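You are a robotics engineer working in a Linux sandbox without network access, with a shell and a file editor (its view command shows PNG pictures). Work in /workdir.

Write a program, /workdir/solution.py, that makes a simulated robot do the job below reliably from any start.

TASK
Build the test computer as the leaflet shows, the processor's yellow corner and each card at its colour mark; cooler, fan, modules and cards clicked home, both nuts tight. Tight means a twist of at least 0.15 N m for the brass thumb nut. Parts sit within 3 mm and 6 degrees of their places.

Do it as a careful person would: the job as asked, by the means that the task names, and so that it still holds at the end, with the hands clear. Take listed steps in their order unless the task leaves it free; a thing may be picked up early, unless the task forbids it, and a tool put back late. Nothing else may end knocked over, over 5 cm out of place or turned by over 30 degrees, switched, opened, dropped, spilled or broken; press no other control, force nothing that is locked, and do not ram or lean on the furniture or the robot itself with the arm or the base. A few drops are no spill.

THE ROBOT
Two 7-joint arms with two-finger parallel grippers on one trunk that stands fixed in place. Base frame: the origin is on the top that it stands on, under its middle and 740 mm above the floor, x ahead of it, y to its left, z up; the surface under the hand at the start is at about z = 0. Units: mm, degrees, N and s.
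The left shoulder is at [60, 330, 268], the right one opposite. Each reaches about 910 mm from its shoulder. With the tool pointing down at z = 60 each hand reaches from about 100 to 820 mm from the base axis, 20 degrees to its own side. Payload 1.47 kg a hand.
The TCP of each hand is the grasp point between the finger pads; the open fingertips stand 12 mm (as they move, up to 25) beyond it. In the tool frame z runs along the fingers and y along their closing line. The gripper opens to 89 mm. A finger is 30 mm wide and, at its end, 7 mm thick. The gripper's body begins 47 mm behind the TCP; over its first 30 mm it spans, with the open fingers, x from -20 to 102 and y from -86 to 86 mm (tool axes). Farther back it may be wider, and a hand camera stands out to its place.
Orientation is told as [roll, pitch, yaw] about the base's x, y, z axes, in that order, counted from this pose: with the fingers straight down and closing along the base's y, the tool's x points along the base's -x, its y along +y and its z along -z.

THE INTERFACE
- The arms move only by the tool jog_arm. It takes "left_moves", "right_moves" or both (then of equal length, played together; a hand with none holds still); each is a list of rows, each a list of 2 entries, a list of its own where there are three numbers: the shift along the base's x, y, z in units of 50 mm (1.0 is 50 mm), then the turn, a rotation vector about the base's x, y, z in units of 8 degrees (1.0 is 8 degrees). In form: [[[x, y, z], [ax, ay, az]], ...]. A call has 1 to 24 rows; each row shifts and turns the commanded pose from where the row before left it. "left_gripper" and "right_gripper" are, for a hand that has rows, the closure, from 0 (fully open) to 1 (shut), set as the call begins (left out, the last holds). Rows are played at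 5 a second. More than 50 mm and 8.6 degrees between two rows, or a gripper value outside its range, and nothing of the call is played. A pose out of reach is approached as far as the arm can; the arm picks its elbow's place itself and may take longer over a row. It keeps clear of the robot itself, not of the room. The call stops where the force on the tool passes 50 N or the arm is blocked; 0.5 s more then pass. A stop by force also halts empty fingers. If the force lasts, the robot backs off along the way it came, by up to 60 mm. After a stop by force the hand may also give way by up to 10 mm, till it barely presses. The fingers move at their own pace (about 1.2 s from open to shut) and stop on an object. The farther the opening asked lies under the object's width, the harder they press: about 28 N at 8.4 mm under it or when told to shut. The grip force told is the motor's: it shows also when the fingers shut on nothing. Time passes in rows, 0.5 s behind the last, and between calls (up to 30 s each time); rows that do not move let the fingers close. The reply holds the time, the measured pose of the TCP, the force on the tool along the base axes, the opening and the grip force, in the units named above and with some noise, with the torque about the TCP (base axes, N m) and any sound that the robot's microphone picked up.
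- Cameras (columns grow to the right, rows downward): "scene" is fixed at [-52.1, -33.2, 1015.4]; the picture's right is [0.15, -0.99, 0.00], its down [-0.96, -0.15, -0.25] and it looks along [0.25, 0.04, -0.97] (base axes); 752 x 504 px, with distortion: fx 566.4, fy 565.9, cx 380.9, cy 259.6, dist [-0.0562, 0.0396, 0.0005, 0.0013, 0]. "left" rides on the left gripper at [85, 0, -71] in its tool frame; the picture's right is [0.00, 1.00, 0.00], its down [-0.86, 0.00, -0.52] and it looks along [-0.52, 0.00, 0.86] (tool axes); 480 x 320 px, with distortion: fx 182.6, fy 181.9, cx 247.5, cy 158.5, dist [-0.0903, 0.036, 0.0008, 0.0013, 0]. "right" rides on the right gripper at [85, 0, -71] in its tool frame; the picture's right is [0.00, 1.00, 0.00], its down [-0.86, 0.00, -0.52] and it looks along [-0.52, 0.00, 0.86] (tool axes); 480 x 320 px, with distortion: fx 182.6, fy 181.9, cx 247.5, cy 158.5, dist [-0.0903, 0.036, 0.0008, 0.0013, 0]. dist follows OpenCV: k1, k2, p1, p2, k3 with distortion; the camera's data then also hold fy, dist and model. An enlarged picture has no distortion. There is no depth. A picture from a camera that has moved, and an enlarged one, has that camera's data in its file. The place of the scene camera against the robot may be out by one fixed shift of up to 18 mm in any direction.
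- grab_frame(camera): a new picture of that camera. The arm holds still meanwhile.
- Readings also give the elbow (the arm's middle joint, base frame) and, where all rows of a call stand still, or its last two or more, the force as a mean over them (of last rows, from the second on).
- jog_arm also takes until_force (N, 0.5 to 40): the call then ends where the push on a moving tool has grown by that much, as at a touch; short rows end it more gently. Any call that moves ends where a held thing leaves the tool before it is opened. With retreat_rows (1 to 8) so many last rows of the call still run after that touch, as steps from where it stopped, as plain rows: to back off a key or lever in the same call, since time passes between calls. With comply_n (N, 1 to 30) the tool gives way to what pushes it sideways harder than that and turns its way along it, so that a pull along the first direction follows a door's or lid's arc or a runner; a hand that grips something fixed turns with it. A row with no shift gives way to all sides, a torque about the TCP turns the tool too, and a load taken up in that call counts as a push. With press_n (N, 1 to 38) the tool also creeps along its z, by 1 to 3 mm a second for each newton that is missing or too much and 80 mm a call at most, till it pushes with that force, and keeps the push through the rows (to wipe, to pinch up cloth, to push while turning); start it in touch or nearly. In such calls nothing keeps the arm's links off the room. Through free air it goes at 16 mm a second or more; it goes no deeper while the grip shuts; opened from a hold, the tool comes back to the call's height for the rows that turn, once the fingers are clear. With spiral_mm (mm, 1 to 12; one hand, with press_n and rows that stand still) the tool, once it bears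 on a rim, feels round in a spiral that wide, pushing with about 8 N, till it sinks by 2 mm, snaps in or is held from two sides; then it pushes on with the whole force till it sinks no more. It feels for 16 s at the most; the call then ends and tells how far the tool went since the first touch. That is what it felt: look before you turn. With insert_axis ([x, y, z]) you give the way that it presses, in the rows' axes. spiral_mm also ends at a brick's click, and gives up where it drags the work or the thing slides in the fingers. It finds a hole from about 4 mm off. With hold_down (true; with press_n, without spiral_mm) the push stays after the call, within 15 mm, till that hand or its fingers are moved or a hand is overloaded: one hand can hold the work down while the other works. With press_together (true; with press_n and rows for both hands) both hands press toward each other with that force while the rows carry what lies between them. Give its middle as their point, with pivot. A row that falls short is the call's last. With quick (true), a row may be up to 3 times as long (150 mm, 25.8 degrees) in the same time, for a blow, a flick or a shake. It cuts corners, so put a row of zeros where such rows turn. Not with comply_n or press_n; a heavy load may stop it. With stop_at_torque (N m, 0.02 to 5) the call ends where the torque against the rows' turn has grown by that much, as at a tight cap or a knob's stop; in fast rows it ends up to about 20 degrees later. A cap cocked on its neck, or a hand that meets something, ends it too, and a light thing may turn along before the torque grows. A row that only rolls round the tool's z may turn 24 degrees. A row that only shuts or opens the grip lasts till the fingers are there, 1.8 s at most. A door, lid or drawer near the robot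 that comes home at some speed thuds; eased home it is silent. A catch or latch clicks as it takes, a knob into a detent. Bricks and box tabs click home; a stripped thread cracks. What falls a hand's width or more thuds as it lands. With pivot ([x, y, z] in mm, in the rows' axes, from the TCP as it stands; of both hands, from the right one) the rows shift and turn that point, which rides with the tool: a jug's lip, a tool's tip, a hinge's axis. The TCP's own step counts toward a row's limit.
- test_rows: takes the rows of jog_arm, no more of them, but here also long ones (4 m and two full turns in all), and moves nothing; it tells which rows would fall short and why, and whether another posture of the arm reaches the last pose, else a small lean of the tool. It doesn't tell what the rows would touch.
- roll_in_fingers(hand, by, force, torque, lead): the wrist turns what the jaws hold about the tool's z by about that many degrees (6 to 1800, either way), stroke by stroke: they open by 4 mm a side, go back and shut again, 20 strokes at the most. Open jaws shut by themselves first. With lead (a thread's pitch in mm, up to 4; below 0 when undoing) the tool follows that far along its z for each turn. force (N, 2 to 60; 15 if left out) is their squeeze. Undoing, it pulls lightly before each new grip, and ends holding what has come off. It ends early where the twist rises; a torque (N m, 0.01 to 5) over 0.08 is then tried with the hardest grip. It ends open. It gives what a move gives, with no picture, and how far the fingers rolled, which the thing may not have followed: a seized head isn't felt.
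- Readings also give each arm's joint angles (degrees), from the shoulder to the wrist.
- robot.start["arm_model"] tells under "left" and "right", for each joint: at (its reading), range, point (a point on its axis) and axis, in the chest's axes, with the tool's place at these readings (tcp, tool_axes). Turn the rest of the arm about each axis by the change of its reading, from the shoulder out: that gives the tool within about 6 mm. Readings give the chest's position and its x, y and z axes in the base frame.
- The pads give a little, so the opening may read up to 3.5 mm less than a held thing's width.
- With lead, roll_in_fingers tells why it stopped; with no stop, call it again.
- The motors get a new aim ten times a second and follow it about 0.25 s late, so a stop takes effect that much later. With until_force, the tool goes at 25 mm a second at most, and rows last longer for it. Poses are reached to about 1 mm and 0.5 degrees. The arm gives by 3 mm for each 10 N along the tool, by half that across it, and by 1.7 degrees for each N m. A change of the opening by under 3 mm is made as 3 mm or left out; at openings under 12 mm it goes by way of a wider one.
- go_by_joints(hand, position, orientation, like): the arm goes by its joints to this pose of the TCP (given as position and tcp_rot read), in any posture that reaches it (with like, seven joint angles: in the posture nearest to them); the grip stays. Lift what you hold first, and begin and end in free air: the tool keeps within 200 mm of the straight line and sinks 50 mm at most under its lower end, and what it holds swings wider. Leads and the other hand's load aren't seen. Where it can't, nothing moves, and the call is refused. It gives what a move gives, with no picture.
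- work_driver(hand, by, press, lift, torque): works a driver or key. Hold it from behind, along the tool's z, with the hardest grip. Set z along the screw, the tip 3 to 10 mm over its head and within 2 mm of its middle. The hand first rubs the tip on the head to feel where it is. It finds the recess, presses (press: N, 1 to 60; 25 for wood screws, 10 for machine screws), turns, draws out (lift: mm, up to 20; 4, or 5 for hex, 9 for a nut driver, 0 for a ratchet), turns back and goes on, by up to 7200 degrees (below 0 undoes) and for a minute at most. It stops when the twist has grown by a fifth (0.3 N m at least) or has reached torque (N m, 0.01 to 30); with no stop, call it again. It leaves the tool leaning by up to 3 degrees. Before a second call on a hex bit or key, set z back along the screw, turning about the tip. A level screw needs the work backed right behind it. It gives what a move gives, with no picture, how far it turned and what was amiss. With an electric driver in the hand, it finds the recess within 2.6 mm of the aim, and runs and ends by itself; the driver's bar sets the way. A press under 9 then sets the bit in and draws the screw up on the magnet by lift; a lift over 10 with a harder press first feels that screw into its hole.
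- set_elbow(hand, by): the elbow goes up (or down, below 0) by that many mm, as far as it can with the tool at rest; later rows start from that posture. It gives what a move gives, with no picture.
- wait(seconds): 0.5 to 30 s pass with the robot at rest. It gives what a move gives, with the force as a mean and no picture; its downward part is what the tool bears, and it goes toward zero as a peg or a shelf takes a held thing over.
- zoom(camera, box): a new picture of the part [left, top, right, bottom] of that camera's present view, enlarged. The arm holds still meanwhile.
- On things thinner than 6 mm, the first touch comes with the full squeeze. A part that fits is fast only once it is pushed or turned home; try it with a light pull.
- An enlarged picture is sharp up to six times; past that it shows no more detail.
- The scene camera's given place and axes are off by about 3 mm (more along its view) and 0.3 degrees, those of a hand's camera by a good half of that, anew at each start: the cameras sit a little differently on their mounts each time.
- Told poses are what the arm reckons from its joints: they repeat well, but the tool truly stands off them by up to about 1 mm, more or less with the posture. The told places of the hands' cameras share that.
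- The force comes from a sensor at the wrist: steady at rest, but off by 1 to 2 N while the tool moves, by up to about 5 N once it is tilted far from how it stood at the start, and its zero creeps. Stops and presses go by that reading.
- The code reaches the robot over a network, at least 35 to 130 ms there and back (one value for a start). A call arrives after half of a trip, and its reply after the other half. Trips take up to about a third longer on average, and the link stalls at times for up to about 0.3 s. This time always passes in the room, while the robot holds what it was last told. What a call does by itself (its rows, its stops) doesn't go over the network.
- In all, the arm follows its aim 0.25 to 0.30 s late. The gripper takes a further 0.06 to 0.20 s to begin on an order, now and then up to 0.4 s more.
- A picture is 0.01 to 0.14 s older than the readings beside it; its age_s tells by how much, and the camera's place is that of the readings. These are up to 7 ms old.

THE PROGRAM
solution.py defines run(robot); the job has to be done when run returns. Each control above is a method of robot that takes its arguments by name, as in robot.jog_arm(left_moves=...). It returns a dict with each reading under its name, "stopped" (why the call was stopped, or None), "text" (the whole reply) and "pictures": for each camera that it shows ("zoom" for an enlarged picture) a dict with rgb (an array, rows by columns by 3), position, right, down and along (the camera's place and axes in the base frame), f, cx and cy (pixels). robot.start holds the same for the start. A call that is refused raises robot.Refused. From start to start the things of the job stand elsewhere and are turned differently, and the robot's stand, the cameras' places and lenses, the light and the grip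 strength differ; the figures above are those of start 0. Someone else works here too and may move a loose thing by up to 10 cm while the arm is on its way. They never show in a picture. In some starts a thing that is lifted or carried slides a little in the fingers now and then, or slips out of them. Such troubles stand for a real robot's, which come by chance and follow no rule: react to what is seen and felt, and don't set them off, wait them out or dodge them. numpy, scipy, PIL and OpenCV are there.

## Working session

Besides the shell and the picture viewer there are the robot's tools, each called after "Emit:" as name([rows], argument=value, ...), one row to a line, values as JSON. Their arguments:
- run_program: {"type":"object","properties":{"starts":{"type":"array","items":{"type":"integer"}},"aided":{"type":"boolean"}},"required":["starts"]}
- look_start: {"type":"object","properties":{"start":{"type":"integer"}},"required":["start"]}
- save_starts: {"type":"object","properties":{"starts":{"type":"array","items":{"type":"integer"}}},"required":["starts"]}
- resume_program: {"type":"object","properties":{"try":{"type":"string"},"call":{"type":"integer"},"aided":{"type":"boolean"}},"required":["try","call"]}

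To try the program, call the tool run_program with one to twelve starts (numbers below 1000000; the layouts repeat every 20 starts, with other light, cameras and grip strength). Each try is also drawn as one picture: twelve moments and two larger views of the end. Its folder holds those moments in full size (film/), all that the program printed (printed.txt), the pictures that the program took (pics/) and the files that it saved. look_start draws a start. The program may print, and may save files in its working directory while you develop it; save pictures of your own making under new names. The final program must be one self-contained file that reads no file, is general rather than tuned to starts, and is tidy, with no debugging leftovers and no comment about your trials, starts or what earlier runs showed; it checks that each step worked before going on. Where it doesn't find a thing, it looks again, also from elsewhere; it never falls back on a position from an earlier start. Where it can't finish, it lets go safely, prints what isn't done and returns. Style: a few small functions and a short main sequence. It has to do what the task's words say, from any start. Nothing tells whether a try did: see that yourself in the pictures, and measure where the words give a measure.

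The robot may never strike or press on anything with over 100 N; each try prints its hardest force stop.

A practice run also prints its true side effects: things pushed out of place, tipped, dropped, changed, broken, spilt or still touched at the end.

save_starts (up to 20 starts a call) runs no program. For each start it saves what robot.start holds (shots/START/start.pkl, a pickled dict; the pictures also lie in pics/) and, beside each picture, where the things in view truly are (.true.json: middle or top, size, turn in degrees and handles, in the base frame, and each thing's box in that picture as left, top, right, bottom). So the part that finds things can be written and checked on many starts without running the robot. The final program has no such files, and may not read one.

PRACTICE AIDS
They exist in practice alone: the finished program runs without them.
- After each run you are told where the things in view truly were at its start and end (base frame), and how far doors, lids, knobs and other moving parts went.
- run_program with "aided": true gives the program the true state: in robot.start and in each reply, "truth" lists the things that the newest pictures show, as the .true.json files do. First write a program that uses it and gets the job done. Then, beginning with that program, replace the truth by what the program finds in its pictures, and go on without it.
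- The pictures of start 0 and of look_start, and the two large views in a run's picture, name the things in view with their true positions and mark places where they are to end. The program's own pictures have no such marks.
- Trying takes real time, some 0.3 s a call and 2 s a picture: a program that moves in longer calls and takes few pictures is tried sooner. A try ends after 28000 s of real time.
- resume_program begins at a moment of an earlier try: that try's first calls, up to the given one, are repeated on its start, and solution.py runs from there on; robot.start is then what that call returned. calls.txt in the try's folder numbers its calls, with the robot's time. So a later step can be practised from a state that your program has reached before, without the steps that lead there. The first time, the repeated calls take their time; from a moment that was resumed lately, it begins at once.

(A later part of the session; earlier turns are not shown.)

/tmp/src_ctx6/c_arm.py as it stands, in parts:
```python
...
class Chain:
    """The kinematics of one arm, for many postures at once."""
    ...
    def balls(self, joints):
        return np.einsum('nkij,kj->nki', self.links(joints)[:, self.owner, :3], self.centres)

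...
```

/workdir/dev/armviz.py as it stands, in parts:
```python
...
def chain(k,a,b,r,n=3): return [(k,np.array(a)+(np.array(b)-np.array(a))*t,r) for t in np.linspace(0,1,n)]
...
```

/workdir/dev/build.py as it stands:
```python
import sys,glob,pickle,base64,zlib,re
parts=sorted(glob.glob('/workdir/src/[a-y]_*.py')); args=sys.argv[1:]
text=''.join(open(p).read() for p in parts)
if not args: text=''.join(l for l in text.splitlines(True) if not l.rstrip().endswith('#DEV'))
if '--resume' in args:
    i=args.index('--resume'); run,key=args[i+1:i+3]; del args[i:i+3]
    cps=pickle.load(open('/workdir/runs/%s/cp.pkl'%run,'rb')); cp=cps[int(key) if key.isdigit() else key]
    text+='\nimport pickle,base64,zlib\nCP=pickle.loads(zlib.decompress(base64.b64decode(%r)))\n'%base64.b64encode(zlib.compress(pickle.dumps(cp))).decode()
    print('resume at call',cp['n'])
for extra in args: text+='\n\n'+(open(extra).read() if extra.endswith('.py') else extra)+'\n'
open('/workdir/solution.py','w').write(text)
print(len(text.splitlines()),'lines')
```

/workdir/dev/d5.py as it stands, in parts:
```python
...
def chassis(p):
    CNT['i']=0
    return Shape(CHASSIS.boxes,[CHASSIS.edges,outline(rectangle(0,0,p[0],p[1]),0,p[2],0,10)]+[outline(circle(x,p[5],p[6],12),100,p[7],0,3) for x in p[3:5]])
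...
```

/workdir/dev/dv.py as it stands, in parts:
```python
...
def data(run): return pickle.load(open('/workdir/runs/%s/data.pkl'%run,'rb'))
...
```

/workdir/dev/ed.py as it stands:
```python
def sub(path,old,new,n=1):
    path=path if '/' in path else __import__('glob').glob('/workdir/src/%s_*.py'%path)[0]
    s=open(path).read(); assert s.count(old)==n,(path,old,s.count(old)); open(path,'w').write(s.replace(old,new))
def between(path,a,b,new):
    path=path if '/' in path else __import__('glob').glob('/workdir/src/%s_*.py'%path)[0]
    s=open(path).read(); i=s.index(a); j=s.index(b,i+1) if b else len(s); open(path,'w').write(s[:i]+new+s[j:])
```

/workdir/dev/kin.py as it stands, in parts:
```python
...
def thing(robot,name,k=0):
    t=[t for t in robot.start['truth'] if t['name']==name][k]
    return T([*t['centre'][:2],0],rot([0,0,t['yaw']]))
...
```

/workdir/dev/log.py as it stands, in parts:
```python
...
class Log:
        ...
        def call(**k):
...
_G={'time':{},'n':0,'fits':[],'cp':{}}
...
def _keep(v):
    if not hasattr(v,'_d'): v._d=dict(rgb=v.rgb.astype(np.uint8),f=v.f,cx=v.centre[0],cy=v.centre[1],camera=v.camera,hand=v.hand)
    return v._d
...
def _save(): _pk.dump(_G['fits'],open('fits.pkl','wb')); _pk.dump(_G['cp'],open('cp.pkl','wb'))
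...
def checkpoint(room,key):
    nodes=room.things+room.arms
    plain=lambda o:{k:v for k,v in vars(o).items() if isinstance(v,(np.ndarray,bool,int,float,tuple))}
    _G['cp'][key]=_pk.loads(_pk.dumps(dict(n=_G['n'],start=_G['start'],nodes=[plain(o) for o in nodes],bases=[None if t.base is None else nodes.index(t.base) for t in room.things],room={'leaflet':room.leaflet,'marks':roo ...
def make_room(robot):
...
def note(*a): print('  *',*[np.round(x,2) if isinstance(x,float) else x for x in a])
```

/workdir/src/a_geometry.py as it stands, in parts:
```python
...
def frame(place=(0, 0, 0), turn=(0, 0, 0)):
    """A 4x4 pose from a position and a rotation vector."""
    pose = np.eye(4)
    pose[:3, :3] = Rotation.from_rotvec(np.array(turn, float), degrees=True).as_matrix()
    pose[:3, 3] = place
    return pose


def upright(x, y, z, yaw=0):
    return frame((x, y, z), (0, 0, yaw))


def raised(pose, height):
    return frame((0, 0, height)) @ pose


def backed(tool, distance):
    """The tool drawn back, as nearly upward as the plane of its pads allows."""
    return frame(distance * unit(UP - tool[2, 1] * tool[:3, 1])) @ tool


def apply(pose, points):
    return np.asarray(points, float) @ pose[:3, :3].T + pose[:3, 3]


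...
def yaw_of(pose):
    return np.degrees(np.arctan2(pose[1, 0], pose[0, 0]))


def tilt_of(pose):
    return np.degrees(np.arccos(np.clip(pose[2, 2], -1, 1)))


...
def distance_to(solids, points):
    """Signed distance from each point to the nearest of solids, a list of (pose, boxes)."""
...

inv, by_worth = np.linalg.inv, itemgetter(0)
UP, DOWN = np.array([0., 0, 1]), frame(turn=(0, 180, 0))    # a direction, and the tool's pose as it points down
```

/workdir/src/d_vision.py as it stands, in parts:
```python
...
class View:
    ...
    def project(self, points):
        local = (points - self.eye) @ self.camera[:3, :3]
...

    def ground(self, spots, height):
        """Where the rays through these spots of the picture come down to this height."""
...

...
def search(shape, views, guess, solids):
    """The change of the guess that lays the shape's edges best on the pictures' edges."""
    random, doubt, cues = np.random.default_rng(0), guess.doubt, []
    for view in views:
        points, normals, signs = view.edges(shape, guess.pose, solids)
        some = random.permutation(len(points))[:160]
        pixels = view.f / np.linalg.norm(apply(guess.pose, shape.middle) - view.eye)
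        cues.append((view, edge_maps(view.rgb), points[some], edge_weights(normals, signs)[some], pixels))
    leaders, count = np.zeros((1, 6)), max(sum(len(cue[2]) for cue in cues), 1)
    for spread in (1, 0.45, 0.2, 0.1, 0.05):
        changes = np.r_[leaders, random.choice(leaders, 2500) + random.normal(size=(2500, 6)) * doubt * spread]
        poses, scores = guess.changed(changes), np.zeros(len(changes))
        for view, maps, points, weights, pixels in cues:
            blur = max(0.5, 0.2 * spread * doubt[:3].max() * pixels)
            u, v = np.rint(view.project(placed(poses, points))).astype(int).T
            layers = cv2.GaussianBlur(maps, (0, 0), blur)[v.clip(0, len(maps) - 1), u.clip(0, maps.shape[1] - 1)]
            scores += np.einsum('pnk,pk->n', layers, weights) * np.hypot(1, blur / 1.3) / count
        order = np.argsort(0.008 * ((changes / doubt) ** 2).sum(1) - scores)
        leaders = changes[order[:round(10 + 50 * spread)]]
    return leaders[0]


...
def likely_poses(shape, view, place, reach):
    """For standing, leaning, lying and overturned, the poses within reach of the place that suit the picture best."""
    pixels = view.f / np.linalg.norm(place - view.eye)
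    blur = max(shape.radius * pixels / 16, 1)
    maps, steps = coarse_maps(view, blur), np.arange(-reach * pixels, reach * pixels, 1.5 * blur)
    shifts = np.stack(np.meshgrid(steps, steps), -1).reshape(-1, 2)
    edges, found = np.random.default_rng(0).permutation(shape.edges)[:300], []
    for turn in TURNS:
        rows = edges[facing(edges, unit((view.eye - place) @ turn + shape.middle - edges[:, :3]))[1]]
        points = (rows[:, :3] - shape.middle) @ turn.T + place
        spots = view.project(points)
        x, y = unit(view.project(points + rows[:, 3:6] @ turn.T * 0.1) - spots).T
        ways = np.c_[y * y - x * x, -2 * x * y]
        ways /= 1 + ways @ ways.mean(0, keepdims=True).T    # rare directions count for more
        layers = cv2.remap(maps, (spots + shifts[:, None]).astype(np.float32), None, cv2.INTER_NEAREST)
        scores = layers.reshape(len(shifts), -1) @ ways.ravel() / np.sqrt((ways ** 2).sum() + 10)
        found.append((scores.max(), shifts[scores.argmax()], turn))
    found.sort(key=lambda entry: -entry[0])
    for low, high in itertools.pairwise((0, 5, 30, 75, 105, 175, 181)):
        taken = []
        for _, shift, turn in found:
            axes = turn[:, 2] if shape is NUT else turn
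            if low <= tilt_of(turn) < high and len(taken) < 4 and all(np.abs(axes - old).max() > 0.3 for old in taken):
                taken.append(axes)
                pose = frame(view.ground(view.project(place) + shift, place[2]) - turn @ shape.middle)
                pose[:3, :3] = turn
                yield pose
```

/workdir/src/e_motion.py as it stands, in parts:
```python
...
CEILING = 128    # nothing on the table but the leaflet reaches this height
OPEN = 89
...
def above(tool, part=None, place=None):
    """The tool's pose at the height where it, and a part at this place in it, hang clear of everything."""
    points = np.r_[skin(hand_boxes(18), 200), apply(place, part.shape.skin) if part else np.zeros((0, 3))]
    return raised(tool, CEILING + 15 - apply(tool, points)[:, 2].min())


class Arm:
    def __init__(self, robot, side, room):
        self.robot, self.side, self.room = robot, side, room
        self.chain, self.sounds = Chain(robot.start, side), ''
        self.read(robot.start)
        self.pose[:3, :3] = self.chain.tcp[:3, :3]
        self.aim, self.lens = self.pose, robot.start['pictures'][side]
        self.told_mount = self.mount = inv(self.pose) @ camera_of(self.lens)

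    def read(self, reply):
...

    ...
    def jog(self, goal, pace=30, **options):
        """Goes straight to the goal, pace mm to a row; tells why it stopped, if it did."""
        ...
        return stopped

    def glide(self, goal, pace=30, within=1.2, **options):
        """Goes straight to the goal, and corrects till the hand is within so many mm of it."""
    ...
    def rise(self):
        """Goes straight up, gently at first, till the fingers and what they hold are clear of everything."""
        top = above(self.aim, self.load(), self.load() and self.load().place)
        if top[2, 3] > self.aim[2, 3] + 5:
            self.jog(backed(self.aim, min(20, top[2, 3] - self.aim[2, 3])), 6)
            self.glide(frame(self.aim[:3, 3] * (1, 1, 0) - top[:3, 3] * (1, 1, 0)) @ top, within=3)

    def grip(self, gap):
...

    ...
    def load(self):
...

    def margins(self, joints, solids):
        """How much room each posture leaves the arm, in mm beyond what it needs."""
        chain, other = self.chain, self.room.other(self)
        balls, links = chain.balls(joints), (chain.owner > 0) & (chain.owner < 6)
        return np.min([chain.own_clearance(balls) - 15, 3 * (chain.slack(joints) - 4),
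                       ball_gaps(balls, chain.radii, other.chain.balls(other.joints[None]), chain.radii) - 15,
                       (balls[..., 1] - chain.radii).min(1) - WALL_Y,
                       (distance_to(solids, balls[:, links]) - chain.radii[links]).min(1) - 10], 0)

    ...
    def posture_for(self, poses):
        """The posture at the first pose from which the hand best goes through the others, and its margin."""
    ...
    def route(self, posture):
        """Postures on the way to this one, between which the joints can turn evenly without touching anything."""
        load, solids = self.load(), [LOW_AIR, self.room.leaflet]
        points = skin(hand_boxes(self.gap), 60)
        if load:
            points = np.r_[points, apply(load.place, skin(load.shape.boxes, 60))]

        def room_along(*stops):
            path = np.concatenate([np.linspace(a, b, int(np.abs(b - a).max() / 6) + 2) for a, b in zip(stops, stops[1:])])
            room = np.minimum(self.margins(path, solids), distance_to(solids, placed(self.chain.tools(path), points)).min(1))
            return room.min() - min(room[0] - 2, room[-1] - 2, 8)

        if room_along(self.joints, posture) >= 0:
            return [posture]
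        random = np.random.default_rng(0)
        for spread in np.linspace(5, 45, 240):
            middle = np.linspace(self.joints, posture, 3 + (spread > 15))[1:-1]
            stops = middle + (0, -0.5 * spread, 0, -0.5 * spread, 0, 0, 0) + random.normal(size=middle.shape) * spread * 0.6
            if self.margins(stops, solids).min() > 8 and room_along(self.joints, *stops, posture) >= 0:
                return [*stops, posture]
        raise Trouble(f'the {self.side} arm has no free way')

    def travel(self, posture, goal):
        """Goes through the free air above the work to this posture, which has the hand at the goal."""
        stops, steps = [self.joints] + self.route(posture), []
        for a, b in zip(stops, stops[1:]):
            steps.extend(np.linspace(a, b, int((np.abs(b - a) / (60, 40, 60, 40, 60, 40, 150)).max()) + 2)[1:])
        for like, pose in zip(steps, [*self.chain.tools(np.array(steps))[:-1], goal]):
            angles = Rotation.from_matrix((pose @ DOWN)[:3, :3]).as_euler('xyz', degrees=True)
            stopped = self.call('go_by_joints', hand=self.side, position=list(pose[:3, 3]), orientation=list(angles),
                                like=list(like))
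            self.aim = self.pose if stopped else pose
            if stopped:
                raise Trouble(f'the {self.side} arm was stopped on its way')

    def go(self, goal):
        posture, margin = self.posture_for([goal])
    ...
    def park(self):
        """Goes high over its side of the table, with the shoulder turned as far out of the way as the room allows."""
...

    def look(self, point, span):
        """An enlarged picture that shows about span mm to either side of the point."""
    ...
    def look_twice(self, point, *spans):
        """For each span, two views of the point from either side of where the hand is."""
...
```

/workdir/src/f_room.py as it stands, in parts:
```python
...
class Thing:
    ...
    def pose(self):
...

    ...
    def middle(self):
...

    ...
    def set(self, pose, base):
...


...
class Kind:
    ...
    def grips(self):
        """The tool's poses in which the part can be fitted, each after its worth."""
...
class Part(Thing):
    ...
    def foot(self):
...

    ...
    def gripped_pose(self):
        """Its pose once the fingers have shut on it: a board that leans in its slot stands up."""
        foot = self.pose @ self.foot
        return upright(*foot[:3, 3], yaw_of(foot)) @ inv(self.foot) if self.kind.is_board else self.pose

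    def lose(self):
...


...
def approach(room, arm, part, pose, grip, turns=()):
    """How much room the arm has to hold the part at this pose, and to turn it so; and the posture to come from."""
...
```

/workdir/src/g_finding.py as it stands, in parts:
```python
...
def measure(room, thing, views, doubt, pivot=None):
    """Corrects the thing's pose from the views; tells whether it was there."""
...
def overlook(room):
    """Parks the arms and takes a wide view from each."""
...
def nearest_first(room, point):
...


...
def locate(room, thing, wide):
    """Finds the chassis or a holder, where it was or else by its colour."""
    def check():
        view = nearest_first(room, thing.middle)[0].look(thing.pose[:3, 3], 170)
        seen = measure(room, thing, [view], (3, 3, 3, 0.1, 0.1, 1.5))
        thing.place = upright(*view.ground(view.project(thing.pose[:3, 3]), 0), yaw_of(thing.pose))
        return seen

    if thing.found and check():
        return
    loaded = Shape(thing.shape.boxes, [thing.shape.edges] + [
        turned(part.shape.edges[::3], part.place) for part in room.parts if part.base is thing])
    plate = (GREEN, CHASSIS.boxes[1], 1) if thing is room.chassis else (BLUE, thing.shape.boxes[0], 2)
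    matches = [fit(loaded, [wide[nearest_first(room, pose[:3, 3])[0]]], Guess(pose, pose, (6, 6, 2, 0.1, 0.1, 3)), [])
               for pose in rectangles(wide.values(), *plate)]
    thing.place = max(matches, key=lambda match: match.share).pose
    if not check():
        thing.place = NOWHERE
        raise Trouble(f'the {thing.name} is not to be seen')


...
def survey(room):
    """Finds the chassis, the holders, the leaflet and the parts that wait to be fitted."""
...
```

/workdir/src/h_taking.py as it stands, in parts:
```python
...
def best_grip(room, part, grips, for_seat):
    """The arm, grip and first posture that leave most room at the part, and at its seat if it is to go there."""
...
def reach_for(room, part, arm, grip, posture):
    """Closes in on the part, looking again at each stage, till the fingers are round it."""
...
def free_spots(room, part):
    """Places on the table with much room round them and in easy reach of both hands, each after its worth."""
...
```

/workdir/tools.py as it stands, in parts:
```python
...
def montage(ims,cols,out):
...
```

```bash
cd /workdir && python3 - <<'E'
import sys; sys.path.append('dev')
from ed import *
between('g','    def check():','    loaded =','''    def check(arm):
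        view = arm.look(thing.pose[:3, 3], 170)
        seen = measure(room, thing, [view], (3, 3, 3, 0.1, 0.1, 1.5))
        thing.place = upright(*view.ground(view.project(thing.pose[:3, 3]), 0), yaw_of(thing.pose))
        return seen

    if thing.found and check(nearest_first(room, thing.middle)[0]):
        return
''')
sub('g',"(6, 6, 2, 0.1, 0.1, 3)","(6, 6, 3, 0.1, 0.1, 3)")
sub('g',"if not check():","if not any(map(check, nearest_first(room, thing.middle))):")
# one random generator
sub('a',"inv, by_worth = np.linalg.inv, itemgetter(0)","inv, by_worth, random = np.linalg.inv, itemgetter(0), np.random.default_rng(0)")
sub('d',"    random, doubt, cues = np.random.default_rng(0), guess.doubt, []","    doubt, cues = guess.doubt, []")
sub('d',"np.random.default_rng(0).permutation(shape.edges)","random.permutation(shape.edges)")
sub('e',"        random = np.random.default_rng(0)\n","")
# refused postures
sub('e',"self.chain, self.sounds = Chain(robot.start, side), ''","self.chain, self.sounds, self.refused = Chain(robot.start, side), '', []")
sub('e',"""(distance_to(solids, balls[:, links]) - chain.radii[links]).min(1) - 10], 0)""",
"""(distance_to(solids, balls[:, links]) - chain.radii[links]).min(1) - 10,
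                       *(3 * np.abs(joints - posture)[:, :6].max(1) - 45 for posture in self.refused)], 0)""")
sub('e',"""            stopped = self.call('go_by_joints', hand=self.side, position=list(pose[:3, 3]), orientation=list(angles),
                                like=list(like))
""","""            try:
                stopped = self.call('go_by_joints', hand=self.side, position=list(pose[:3, 3]), orientation=list(angles),
                                    like=list(like))
            except self.robot.Refused:
                self.refused.append(like)
                raise
""")
sub('e',"return raised(tool, CEILING + 15 - apply(tool, points)[:, 2].min())","return raised(tool, max(CEILING + 15 - apply(tool, points)[:, 2].min(), 0))")
sub('e',"""The tool's pose at the height where it,""","""The tool's pose, raised till it,""")
sub('e',"""        if top[2, 3] > self.aim[2, 3] + 5:""","""        if top[2, 3] > self.aim[2, 3] + 5:""")
sub('f',"""        foot = self.pose @ self.foot
        return upright(*foot[:3, 3], yaw_of(foot)) @ inv(self.foot) if self.kind.is_board else self.pose""",
"""        foot, rights = self.pose @ self.foot, self.kind.is_board and tilt_of(self.pose) < 7
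        return upright(*foot[:3, 3], yaw_of(foot)) @ inv(self.foot) if rights else self.pose""")
E
cat > dev/x8.py <<'E'
def run(robot):
    robot=Log(robot); room,_=make_room(robot); data=[]
    try:
        survey(room); rnd=np.random.default_rng(int(abs(robot.start['left_position'][0])*10))
        for k in (3,4,6,8):
            part=room.parts[k]; print('==',k,part.name,'call',_G['n'])
            try:
                overlook(room); arm,grip,posture=best_grip(room,part,part.kind.grips(),False)
                reach_for(room,part,arm,grip,posture); arm.grip(0); h=rnd.choice([15,40,70,100])
                arm.jog(raised(arm.aim,h),10); arm.grip(20); arm.call('wait',seconds=1); arm.rise(); part.lose(); note('dropped from',h)
            except Exception: _tb.print_exc()
        wide=overlook(room); T=[t for t in robot.truth]
        for arm in room.arms:
            arm.look((300,-170*arm.chain.mirror,0),290); T+=[t for t in robot.truth if t not in T]
        checkpoint(room,'end'); seen=[]
        for t in T:
            if not any(w in t['name'] for w in('regulator','memory','card')) or 'holder' in t['name'] or abs(t.get('tilt',0))<7: continue
            c=np.array(t['centre'],float)
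            if any(np.linalg.norm(c-s)<3 for s in seen): continue
            seen.append(c); note('lying',{k:t.get(k) for k in('name','centre','yaw','tilt')})
            far=nearest_first(room,c)[0].look(c,90)
            ch=[]
            for arm,yaw,back in itertools.product(room.arms,range(0,360,45),(30,-40)):
                hover=upright(*c[:2],230,yaw)@DOWN@frame((back,0,0)); p,m=arm.posture_for([hover]); ch.append((m+back/10-np.abs(hover-arm.pose)[:2].sum()/100,arm,hover,p))
            _,arm,hover,p=max(ch,key=by_worth); arm.travel(p,hover); arm.grip(OPEN)
            views,=arm.look_twice(c,95); data.append(dict(truth=t,far=_keep(far),views=[_keep(v) for v in views])); arm.park()
    except Exception: _tb.print_exc()
    _pk.dump(data,open('data.pkl','wb')); _save(); print('RESULT',' '*3000+'.')
E
python3 dev/build.py dev/log.py dev/x8.py; python3 -c "
import json,glob
d=json.load(open(glob.glob('shots/4/pics/*scene.true.json')[0])); d=d if isinstance(d,list) else d.get('things',d)
for t in d[:16]: print({k:v for k,v in t.items() if k!='box'})" | cut -c1-200 | sed -n '4,9p'
```

```text
1775 lines
{'name': 'processor cooler', 'centre': [400.0, -144.0, 28.0], 'size': [82.0, 52.0, 46.0], 'yaw': -78.0, 'tilt': 15, 'foot_top_z': [-6.0, 61.0]}
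{'name': 'cooler fan', 'centre': [320.0, -270.0, 20.0], 'size': [50.0, 50.0, 12.0], 'yaw': -90.0, 'tilt': 0, 'foot_top_z': [14.0, 26.0]}
{'name': 'regulator module', 'centre': [388.0, -323.0, 33.0], 'size': [10.0, 66.0, 42.0], 'yaw': -90.0, 'tilt': 4, 'foot_top_z': [12.0, 54.0]}
{'name': 'memory module', 'centre': [264.0, -223.0, 28.0], 'size': [108.0, 4.0, 31.0], 'yaw': -90.0, 'tilt': 2, 'foot_top_z': [12.0, 43.0]}
{'name': 'memory module', 'centre': [232.0, -223.0, 28.0], 'size': [108.0, 4.0, 31.0], 'yaw': -90.0, 'tilt': 2, 'foot_top_z': [12.0, 43.0]}
{'name': 'video card', 'centre': [363.0, 361.0, 52.0], 'size': [18.0, 133.0, 77.0], 'yaw': -88.0, 'tilt': 4, 'foot_top_z': [13.0, 91.0]}
```

Emit:
run_program(starts=[50,53,55,57], aided=true)

```text
start 50: the program ran to its end; ended at 209 s after 136 calls; force stops 0; side effects: none; picture: runs/044_start50/film.png
truly, at the start (base frame, mm): test computer chassis middle [301.0, 25.0, 59.0], turned 167.0 degrees; processor middle [331.0, -190.0, 22.0], turned -94.0 degrees; clamp bar middle [354.0, 239.0, 23.0], turned -14.0 degrees; processor cooler middle [401.0, -211.0, 35.0], turned -94.0 degrees; cooler fan middle [325.0, -262.0, 20.0], turned -94.0 degrees; regulator module middle [389.0, -320.0, 33.0], turned -94.0 degrees; memory module middle [274.0, -211.0, 28.0], turned -94.0 degrees; memory module middle [242.0, -208.0, 28.0], turned -94.0 degrees; video card middle [386.0, 372.0, 52.0], turned -104.0 degrees; sound card middle [376.0, 329.0, 52.0], turned -104.0 degrees; modem card middle [365.0, 285.0, 52.0], turned -104.0 degrees; brass thumb nut middle [251.0, -372.0, 8.0], turned 72.0 degrees; brass thumb nut middle [187.0, -291.0, 8.0], turned 47.0 degrees; chip holder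 middle [336.0, -251.0, 14.0], turned -94.0 degrees; computer leaflet middle [617.0, 22.0, 133.0], turned -93.0 degrees; card holder middle [373.0, 307.0, 14.0], turned -104.0 degrees
truly, at the end (base frame, mm): test computer chassis middle [301.0, 25.0, 59.0], turned 167.0 degrees; processor middle [332.0, -191.0, 22.0], turned -95.0 degrees; clamp bar middle [354.0, 239.0, 23.0], turned -14.0 degrees; processor cooler middle [402.0, -211.0, 35.0], turned -94.0 degrees; cooler fan middle [326.0, -263.0, 20.0], turned -95.0 degrees; regulator module middle [389.0, -320.0, 33.0], turned -94.0 degrees; memory module middle [290.0, -213.0, 15.0], turned -95.0 degrees; memory module middle [241.0, -209.0, 28.0], turned -94.0 degrees; video card middle [383.0, 357.0, 38.0], turned -106.0 degrees; sound card middle [376.0, 328.0, 52.0], turned -104.0 degrees; modem card middle [359.0, 260.0, 29.0], turned -47.0 degrees; brass thumb nut middle [251.0, -372.0, 8.0], turned 72.0 degrees; brass thumb nut middle [187.0, -291.0, 8.0], turned 47.0 degrees
                                                                                                                                                                                                                                                                                                                                                                                                                                                                                                                                                                                                                                                                                                                                                                                                                                                                                                                                                                                                                                                                                                                                                                                                                                                                                                                                                                                     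                                                                                                                                                                                                                                                                                                                                                                                                                                                                                                                                                                                                                                                                                                                                                                                                                                                                                                                                                                                                                                                                                                                                                                                                             .

start 53: the program ran to its end; ended at 170 s after 117 calls; force stops 0; side effects: none; picture: runs/044_start53/film.png
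truly, at the start (base frame, mm): test computer chassis middle [245.0, 77.0, 59.0], turned -26.0 degrees; processor middle [268.0, -151.0, 22.0], turned -100.0 degrees; clamp bar middle [303.0, 290.0, 23.0], turned -9.0 degrees; processor cooler middle [336.0, -178.0, 35.0], turned -100.0 degrees; cooler fan middle [256.0, -222.0, 20.0], turned -100.0 degrees; regulator module middle [314.0, -286.0, 33.0], turned -100.0 degrees; memory module middle [209.0, -166.0, 28.0], turned -100.0 degrees; memory module middle [178.0, -161.0, 28.0], turned -100.0 degrees; video card middle [324.0, 426.0, 52.0], turned -99.0 degrees; sound card middle [317.0, 381.0, 52.0], turned -99.0 degrees; modem card middle [310.0, 337.0, 52.0], turned -99.0 degrees; brass thumb nut middle [169.0, -268.0, 18.0], turned 80.0 degrees; brass thumb nut middle [224.0, -277.0, 18.0], turned 80.0 degrees; chip holder middle [268.0, -212.0, 14.0], turned -100.0 degrees; computer leaflet middle [564.0, 64.0, 133.0], turned -93.0 degrees; card holder middle [316.0, 359.0, 14.0], turned -99.0 degrees
truly, at the end (base frame, mm): test computer chassis middle [245.0, 77.0, 59.0], turned -26.0 degrees; processor middle [268.0, -151.0, 22.0], turned -100.0 degrees; clamp bar middle [303.0, 291.0, 23.0], turned -9.0 degrees; processor cooler middle [336.0, -178.0, 35.0], turned -100.0 degrees; cooler fan middle [256.0, -222.0, 20.0], turned -100.0 degrees; regulator module middle [314.0, -285.0, 33.0], turned -100.0 degrees; memory module middle [209.0, -166.0, 28.0], turned -100.0 degrees; memory module middle [178.0, -161.0, 28.0], turned -100.0 degrees; video card middle [322.0, 412.0, 53.0], turned -98.0 degrees; sound card middle [317.0, 381.0, 52.0], turned -99.0 degrees; modem card middle [310.0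, 337.0, 52.0], turned -99.0 degrees; brass thumb nut middle [169.0, -268.0, 18.0], turned 80.0 degrees; brass thumb nut middle [224.0, -277.0, 18.0], turned 80.0 degrees
                                                                                                                                                                                                                                                                                                                                                                                                                                                                                                                                                                                                                                                                                                                                                                                                                                                                                                                                                                                                                                                                                                                                                                                                                                                                                                                                                                                                                                                                                                                                                                                                                                                                                                                                                                                                                                                                                                                                                                                                                                                                                                                                                                                                                                                                                                                     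                                                                                                                                                                                                                                                                             .

start 55: the program ran to its end; ended at 170 s after 111 calls; force stops 0; side effects: none; picture: runs/044_start55/film.png
truly, at the start (base frame, mm): test computer chassis middle [306.0, 13.0, 59.0], turned -88.0 degrees; processor middle [324.0, -209.0, 22.0], turned -90.0 degrees; clamp bar middle [336.0, 232.0, 23.0], turned 6.0 degrees; processor cooler middle [396.0, -223.0, 35.0], turned -90.0 degrees; cooler fan middle [325.0, -281.0, 20.0], turned -90.0 degrees; regulator module middle [393.0, -333.0, 33.0], turned -90.0 degrees; memory module middle [269.0, -235.0, 28.0], turned -90.0 degrees; memory module middle [237.0, -235.0, 28.0], turned -90.0 degrees; video card middle [321.0, 368.0, 52.0], turned -84.0 degrees; sound card middle [326.0, 323.0, 52.0], turned -84.0 degrees; modem card middle [331.0, 278.0, 52.0], turned -84.0 degrees; brass thumb nut middle [247.0, -342.0, 18.0], turned 90.0 degrees; brass thumb nut middle [292.0, -342.0, 18.0], turned -57.0 degrees; chip holder middle [334.0, -269.0, 14.0], turned -90.0 degrees; computer leaflet middle [615.0, -26.0, 133.0], turned -89.0 degrees; card holder middle [331.0, 302.0, 14.0], turned -84.0 degrees
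truly, at the end (base frame, mm): test computer chassis middle [306.0, 13.0, 59.0], turned -88.0 degrees; processor middle [325.0, -209.0, 22.0], turned -90.0 degrees; clamp bar middle [336.0, 232.0, 23.0], turned 6.0 degrees; processor cooler middle [397.0, -223.0, 35.0], turned -90.0 degrees; cooler fan middle [325.0, -281.0, 20.0], turned -90.0 degrees; regulator module middle [394.0, -332.0, 33.0], turned -90.0 degrees; memory module middle [270.0, -234.0, 28.0], turned -90.0 degrees; memory module middle [237.0, -234.0, 28.0], turned -90.0 degrees; video card middle [322.0, 367.0, 52.0], turned -84.0 degrees; sound card middle [326.0, 323.0, 52.0], turned -84.0 degrees; modem card middle [331.0, 278.0, 52.0], turned -84.0 degrees; brass thumb nut middle [248.0, -341.0, 18.0], turned 90.0 degrees; brass thumb nut middle [293.0, -342.0, 18.0], turned -57.0 degrees
                                                                                                                                                                                                                                                                                                                                                                                                                                                                                                                                                                                                                                                                                                                                                                                                                                                                                                                                                                                                                                                                                                                                                                                                                                                                                                                                                                                                                                                                                                                                                                              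                                                                                                                                                                                                                                                                                                                                                                                                                                                                                                                                                                                                                                                                                                                                                                                                                                                                                                                                                                                                                    .

start 57: the program ran to its end; ended at 172 s after 116 calls; force stops 0; side effects: none; picture: runs/044_start57/film.png
truly, at the start (base frame, mm): test computer chassis middle [227.0, 46.0, 59.0], turned 164.0 degrees; processor middle [275.0, -196.0, 22.0], turned -92.0 degrees; clamp bar middle [244.0, 244.0, 23.0], turned -3.0 degrees; processor cooler middle [346.0, -214.0, 35.0], turned -92.0 degrees; cooler fan middle [272.0, -268.0, 20.0], turned -92.0 degrees; regulator module middle [337.0, -323.0, 33.0], turned -92.0 degrees; memory module middle [218.0, -219.0, 28.0], turned -92.0 degrees; memory module middle [186.0, -217.0, 28.0], turned -92.0 degrees; video card middle [250.0, 381.0, 52.0], turned -93.0 degrees; sound card middle [248.0, 336.0, 52.0], turned -93.0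 degrees; modem card middle [246.0, 291.0, 52.0], turned -93.0 degrees; brass thumb nut middle [328.0, -362.0, 11.0], turned 159.0 degrees; brass thumb nut middle [243.0, -359.0, 10.0], turned -115.0 degrees; computer leaflet middle [567.0, -4.0, 133.0], turned -89.0 degrees; chip holder middle [282.0, -256.0, 14.0], turned -92.0 degrees; card holder middle [250.0, 314.0, 14.0], turned -93.0 degrees
truly, at the end (base frame, mm): test computer chassis middle [227.0, 46.0, 59.0], turned 164.0 degrees; processor middle [275.0, -195.0, 22.0], turned -92.0 degrees; clamp bar middle [244.0, 244.0, 23.0], turned -3.0 degrees; processor cooler middle [346.0, -213.0, 35.0], turned -92.0 degrees; cooler fan middle [272.0, -267.0, 20.0], turned -92.0 degrees; regulator module middle [337.0, -318.0, 33.0], turned -92.0 degrees; memory module middle [219.0, -218.0, 27.0], turned -92.0 degrees; memory module middle [187.0, -217.0, 27.0], turned -92.0 degrees; video card middle [250.0, 380.0, 52.0], turned -93.0 degrees; sound card middle [248.0, 335.0, 52.0], turned -93.0 degrees; modem card middle [246.0, 290.0, 52.0], turned -93.0 degrees; brass thumb nut middle [328.0, -362.0, 11.0], turned 159.0 degrees; brass thumb nut middle [243.0, -359.0, 10.0], turned -115.0 degrees
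                                                                                                                                                                                                                                                                                                                                                                                                                                                                                                                                                                                                                                                                                                                                                                                                                                                                                                                                                                                                                                                                                                                                                                                                                                                                                                                                                                                                                                                                                                                                                                                                                                                                                                                                                                                                                                                                                                                                                                                                                                                                                                                                                                                                                                                                                                                                                                                                                                                                                                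                                                                                                  .
```

```bash
cd /workdir && grep -h "dropped\|lying\|Error\|Trouble" runs/044*/printed.txt | cut -c1-150 | tr '\n' ';'; PYTHONPATH=$PYTHONPATH:dev python3 - <<'E'
from dv import *
ims=[]
for r in ('044_start50','044_start53'):
    for d in data(r): ims+=[d['far']['rgb'],d['views'][0]['rgb']]
montage(ims,4,'v/a.png'); print(len(ims))
E
```

```text
  * dropped from 15;  * dropped from 100;  * dropped from 40;  * dropped from 100;  * lying {'name': 'memory module', 'centre': [290.0, -213.0, 15.0], 'yaw': -95.0, 'tilt': 105};  * lying {'name': 'video card', 'centre': [383.0, 357.0, 38.0], 'yaw': -106.0, 'tilt': 54};  * lying {'name': 'modem card', 'centre': [359.0, 260.0, 29.0], 'yaw': -47.0, 'tilt': 86};  * dropped from 100;  * dropped from 100;  * dropped from 15;  * dropped from 40;  * lying {'name': 'video card', 'centre': [322.0, 412.0, 53.0], 'yaw': -98.0, 'tilt': 27};  * dropped from 15;  * dropped from 15;  * dropped from 70;  * dropped from 70;  * dropped from 100;  * dropped from 15;  * dropped from 15;  * dropped from 100;  * lying {'name': 'regulator module', 'centre': [337.0, -318.0, 33.0], 'yaw': -92.0, 'tilt': 20};8
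```

View /workdir/v/a.png

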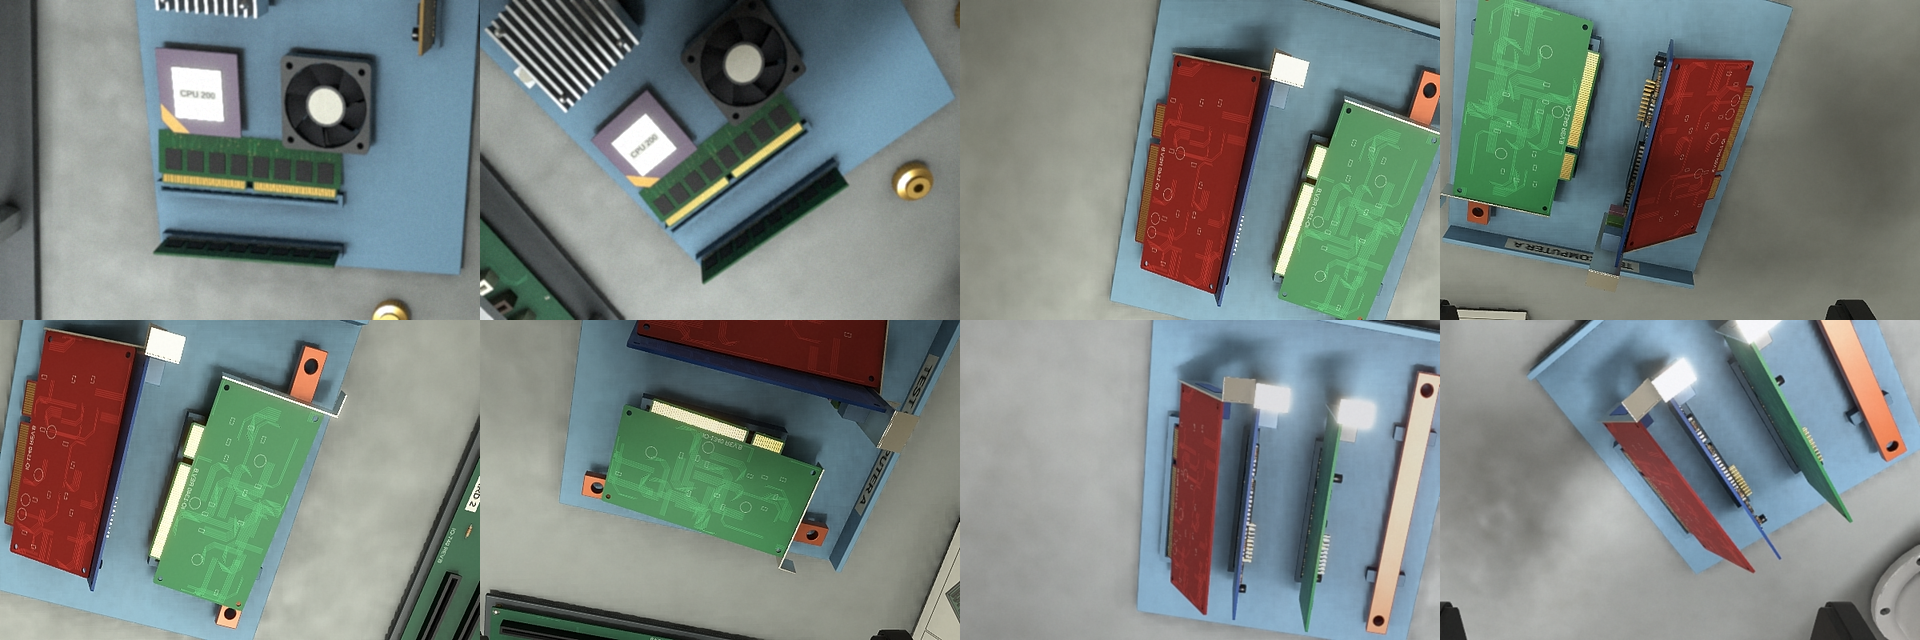

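```bash
cd /workdir && python3 - <<'E'
s=open('dev/x8.py').read()
s=s.replace("for k in (3,4,6,8):","for k in (3,4,5,6,7,8):")
s=s.replace("""arm.jog(raised(arm.aim,h),10); arm.grip(20); arm.call('wait',seconds=1); arm.rise(); part.lose(); note('dropped from',h)""",
"""part.base,part.place=arm,inv(grip); arm.rise(); side=1 if (k+FLIP)%2 else -1; ch=[]
                for (w,spot),yaw in itertools.product(list(free_spots(room,part))[:4],range(0,360,45)):
                    tool=upright(*spot[:2],45-part.shape.hull[:,2].min(),yaw)@frame(turn=(0,25*side,0))@grip
                    m,p=approach(room,arm,part,tool@part.place,grip); ch.append((min(m,15)+w/5,tool,p))
                _,tool,p=max(ch,key=by_worth); arm.travel(p,above(backed(tool,50),part,part.place)); arm.glide(backed(tool,-20),within=3,until_force=8)
                arm.grip(30); arm.call('wait',seconds=1); arm.rise(); part.set(upright(*part.middle[:2],5,yaw_of(part.pose))@frame(turn=(0,90,0))@frame(-part.shape.middle),None); note('dropped')""")
s=s.replace("survey(room); rnd","survey(room); FLIP=int(robot.start['left_position'][0]>0 and room.chassis.pose[0,3]>270); rnd")
open('dev/x9.py','w').write(s)
E
python3 dev/build.py dev/log.py dev/x9.py
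```

```text
1780 lines
```

Emit:
run_program(starts=[55,57], aided=true)

```text
start 55: the program ran to its end; ended at 381 s after 232 calls; force stops 0; side effects: none; picture: runs/045_start55/film.png
truly, at the start (base frame, mm): test computer chassis middle [306.0, 13.0, 59.0], turned -88.0 degrees; processor middle [324.0, -209.0, 22.0], turned -90.0 degrees; clamp bar middle [336.0, 232.0, 23.0], turned 6.0 degrees; processor cooler middle [396.0, -223.0, 35.0], turned -90.0 degrees; cooler fan middle [325.0, -281.0, 20.0], turned -90.0 degrees; regulator module middle [393.0, -333.0, 33.0], turned -90.0 degrees; memory module middle [269.0, -235.0, 28.0], turned -90.0 degrees; memory module middle [237.0, -235.0, 28.0], turned -90.0 degrees; video card middle [321.0, 368.0, 52.0], turned -84.0 degrees; sound card middle [326.0, 323.0, 52.0], turned -84.0 degrees; modem card middle [331.0, 278.0, 52.0], turned -84.0 degrees; brass thumb nut middle [247.0, -342.0, 18.0], turned 90.0 degrees; brass thumb nut middle [292.0, -342.0, 18.0], turned -57.0 degrees; chip holder middle [334.0, -269.0, 14.0], turned -90.0 degrees; computer leaflet middle [615.0, -26.0, 133.0], turned -89.0 degrees; card holder middle [331.0, 302.0, 14.0], turned -84.0 degrees
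truly, at the end (base frame, mm): test computer chassis middle [306.0, 13.0, 59.0], turned -88.0 degrees; processor middle [324.0, -209.0, 22.0], turned -90.0 degrees; clamp bar middle [336.0, 232.0, 23.0], turned 6.0 degrees; processor cooler middle [397.0, -223.0, 35.0], turned -90.0 degrees; cooler fan middle [325.0, -281.0, 20.0], turned -90.0 degrees; regulator module middle [139.0, -9.0, 5.0], turned 131.0 degrees; memory module middle [129.0, -175.0, 2.0], turned 89.0 degrees; memory module middle [161.0, 257.0, 2.0], turned 178.0 degrees; video card middle [147.0, 71.0, 12.0], turned -10.0 degrees; sound card middle [487.0, 190.0, 6.0], turned 72.0 degrees; modem card middle [174.0, -70.0, 12.0], turned 67.0 degrees; brass thumb nut middle [247.0, -341.0, 18.0], turned 90.0 degrees; brass thumb nut middle [292.0, -342.0, 18.0], turned -57.0 degrees
                                                                                                                                                                                                                                                                                                                                                                                                                                                                                                                                                                                                                                                                                                                                                                                                                                                                                                                                                                                                                                                                                                                                                                                                                                                                                                                                                                                                                                                                                                                                                                                         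                                                                                                                                                                                                                                                                                                                                                                                                                                                                                                                                                                                                                                                                                                                                                                                                                                                                                                                                                                                                         .

start 57: the program ran to its end; ended at 277 s after 178 calls; force stops 0; side effects: none; picture: runs/045_start57/film.png
truly, at the start (base frame, mm): test computer chassis middle [227.0, 46.0, 59.0], turned 164.0 degrees; processor middle [275.0, -196.0, 22.0], turned -92.0 degrees; clamp bar middle [244.0, 244.0, 23.0], turned -3.0 degrees; processor cooler middle [346.0, -214.0, 35.0], turned -92.0 degrees; cooler fan middle [272.0, -268.0, 20.0], turned -92.0 degrees; regulator module middle [337.0, -323.0, 33.0], turned -92.0 degrees; memory module middle [218.0, -219.0, 28.0], turned -92.0 degrees; memory module middle [186.0, -217.0, 28.0], turned -92.0 degrees; video card middle [250.0, 381.0, 52.0], turned -93.0 degrees; sound card middle [248.0, 336.0, 52.0], turned -93.0 degrees;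 modem card middle [246.0, 291.0, 52.0], turned -93.0 degrees; brass thumb nut middle [328.0, -362.0, 11.0], turned 159.0 degrees; brass thumb nut middle [243.0, -359.0, 10.0], turned -115.0 degrees; computer leaflet middle [567.0, -4.0, 133.0], turned -89.0 degrees; chip holder middle [282.0, -256.0, 14.0], turned -92.0 degrees; card holder middle [250.0, 314.0, 14.0], turned -93.0 degrees
truly, at the end (base frame, mm): test computer chassis middle [227.0, 46.0, 59.0], turned 164.0 degrees; processor middle [274.0, -196.0, 22.0], turned -92.0 degrees; clamp bar middle [258.0, 266.0, 7.0], turned -2.0 degrees; processor cooler middle [345.0, -214.0, 35.0], turned -92.0 degrees; cooler fan middle [271.0, -268.0, 20.0], turned -92.0 degrees; regulator module middle [340.0, -98.0, 7.0], turned -14.0 degrees; memory module middle [279.0, -451.0, 2.0], turned 1.0 degrees; memory module middle [245.0, 420.0, 2.0], turned -3.0 degrees; video card middle [237.0, 366.0, 8.0], turned 108.0 degrees; sound card middle [406.0, 505.0, 29.0], turned 70.0 degrees; modem card middle [398.0, 404.0, 52.0], turned -95.0 degrees; brass thumb nut middle [328.0, -363.0, 11.0], turned 160.0 degrees; brass thumb nut middle [243.0, -359.0, 10.0], turned -115.0 degrees
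                                                                                                                                                                                                                                                                                                                                                                                                                                                                                                                                                                                                                                                                                                                                                                                                                                                                                                                                                                                                                                                                                                                                                                                                                                                                                                                                                                                                                                                                                                                                                                                                                                                                                                                                                                                                                                                                                                                                                                                                                                                                                                                                                                                                                                                                                                                                                                                                                                                                                                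                                                                                                  .
```

```bash
cd /workdir && python3 dev/sum.py 045_start57 | cut -c1-420 | grep -v "File\|\^\^\|raise\|Traceback"; PYTHONPATH=$PYTHONPATH:dev python3 - <<'E'
from dv import *
ims=[]
for r in ('045_start55','045_start57'):
    for d in data(r): ims+=[d['views'][0]['rgb']]; print(d['truth']['name'],d['truth']['centre'],d['truth']['tilt'])
montage(ims,4,'v/a.png'); print(len(ims))
E
```

```text
##### 045_start57  Fs99 Fs100 ??89 ??15 ??22 ??20 Cs86 ??32 ??30 ??49 ??25 ??34 ??30 ??44 ??26 Cr71 ??41 ??35 ??67 ??28 ??31 ??33 ??28 ??34 Cr90 Cs78 Cs85 Pr94 Cr85 Fn69 Rr92 My84 My77(#32 -3,0,-0,0,-5,0) Cd90 Cd73 Cd78 Br69 {rec#37 NUT 0.78 x1 [330 -363 13] tilt 50} {rec#38 NUT 0.83 x1 [245 -360 14] tilt 52}
3 regulator#26: pick right tilt 0.1 tool tilt 0.0 mid [0 3.8 32.5] Rr83 Rr73 [g1.6] dropped
4 mem#47: pick left tilt 4.2 tool tilt 0.0 mid [-0 0 18.2] My90 My77 [g3.6] dropped
5 mem#69: pick left tilt 4.7 tool tilt 0.0 mid [-0 0 18.2] My89 My84 [g3.6] 
   !! REFUSED go_by_joints it found no way there; nothing moved
      
      
      
   !! _,tool,p=max(ch,key=by_worth); arm.travel(p,above(backed(tool,50),part,part.place)); arm.glide(backed(tool,-20),within=3,until_force=8)
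      
      
      
   !! stopped = self.call('go_by_joints',hand=self.side,position=list(pose[:3,3]),orientation=list(angles),
      
   !! like=list(like))
      
      
   !! self.read(getattr(self.robot,control)(**arguments))
      
      
      
   !! try: r=getattr(s._r,name)(**k); c=_G['time'].setdefault(name,[0,0]); c[0]+=1; c[1]+=_tm.time()-t
      
      
      
   !! return self._answer()
      
      
      
      
   !! Refused: it found no way there; nothing moved
     
6 card#88: pick left tilt 2.4 tool tilt 10.0 mid [9.1 6.7 41.2] Cd82 Cd71 [g1.6] 
      
      
   !! _,tool,p=max(ch,key=by_worth); arm.travel(p,above(backed(tool,50),part,part.place)); arm.glide(backed(tool,-20),within=3,until_force=8)
      
      
      
   !! stops,steps = [self.joints] + self.route(posture),[]
      
      
      
   !! if room_along(self.joints,posture) >= 0:
      
      
      
   !! path = np.concatenate([np.linspace(a,b,int(np.abs(b - a).max() / 6) + 2) for a,b in zip(stops,stops[1:])])
      
   !! ~~^~~
      
   !! TypeError: unsupported operand type(s) for -: 'NoneType' and 'float'
     
7 card#105: pick left tilt 1.6 tool tilt 10.0 mid [-9.1 -6.7 41.2] <#110 heard: thud> Cd26(#47 1,0,0,0,2,-0) 
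      
      
   !! reach_for(room,part,arm,grip,posture); arm.grip(0); h=rnd.choice([15,40,70,100])
      
      
      
      
   !! <run_path>.Trouble: it is not where it was
     
8 card#113: pick left tilt 1.7 tool tilt 10.0 mid [-9.1 -6.7 41.2] Cd20(#48 0,-0,0,0,1,-0) 
      
      
   !! reach_for(room,part,arm,grip,posture); arm.grip(0); h=rnd.choice([15,40,70,100])
      
      
      
      
   !! <run_path>.Trouble: it is not where it was
      lying {'name': 'regulator module','centre': [340.0,-98.0,7.0],'yaw': -14.0,'tilt': 71} lying {'name': 'memory module','centre': [279.0,-451.0,2.0],'yaw': 1.0,'tilt': 90} lying {'name': 'memory module','centre': [245.0,420.0,2.0],'yaw': -3.0,'tilt': 90} lying {'name': 'video card','centre': [237.0,366.0,8.0],'yaw': 108.0,'tilt': 87} lying {'name': 'sound card','centre': [406.0,505.0,29.0],'yaw': 70.0,'tilt': 90}
RESULT
regulator module [139.0, -9.0, 5.0] 90
memory module [129.0, -175.0, 2.0] 90
memory module [161.0, 257.0, 2.0] 90
video card [147.0, 71.0, 12.0] 83
sound card [487.0, 190.0, 6.0] 90
modem card [174.0, -70.0, 12.0] 86
regulator module [340.0, -98.0, 7.0] 71
memory module [279.0, -451.0, 2.0] 90
memory module [245.0, 420.0, 2.0] 90
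video card [237.0, 366.0, 8.0] 87
sound card [406.0, 505.0, 29.0] 90
11
```

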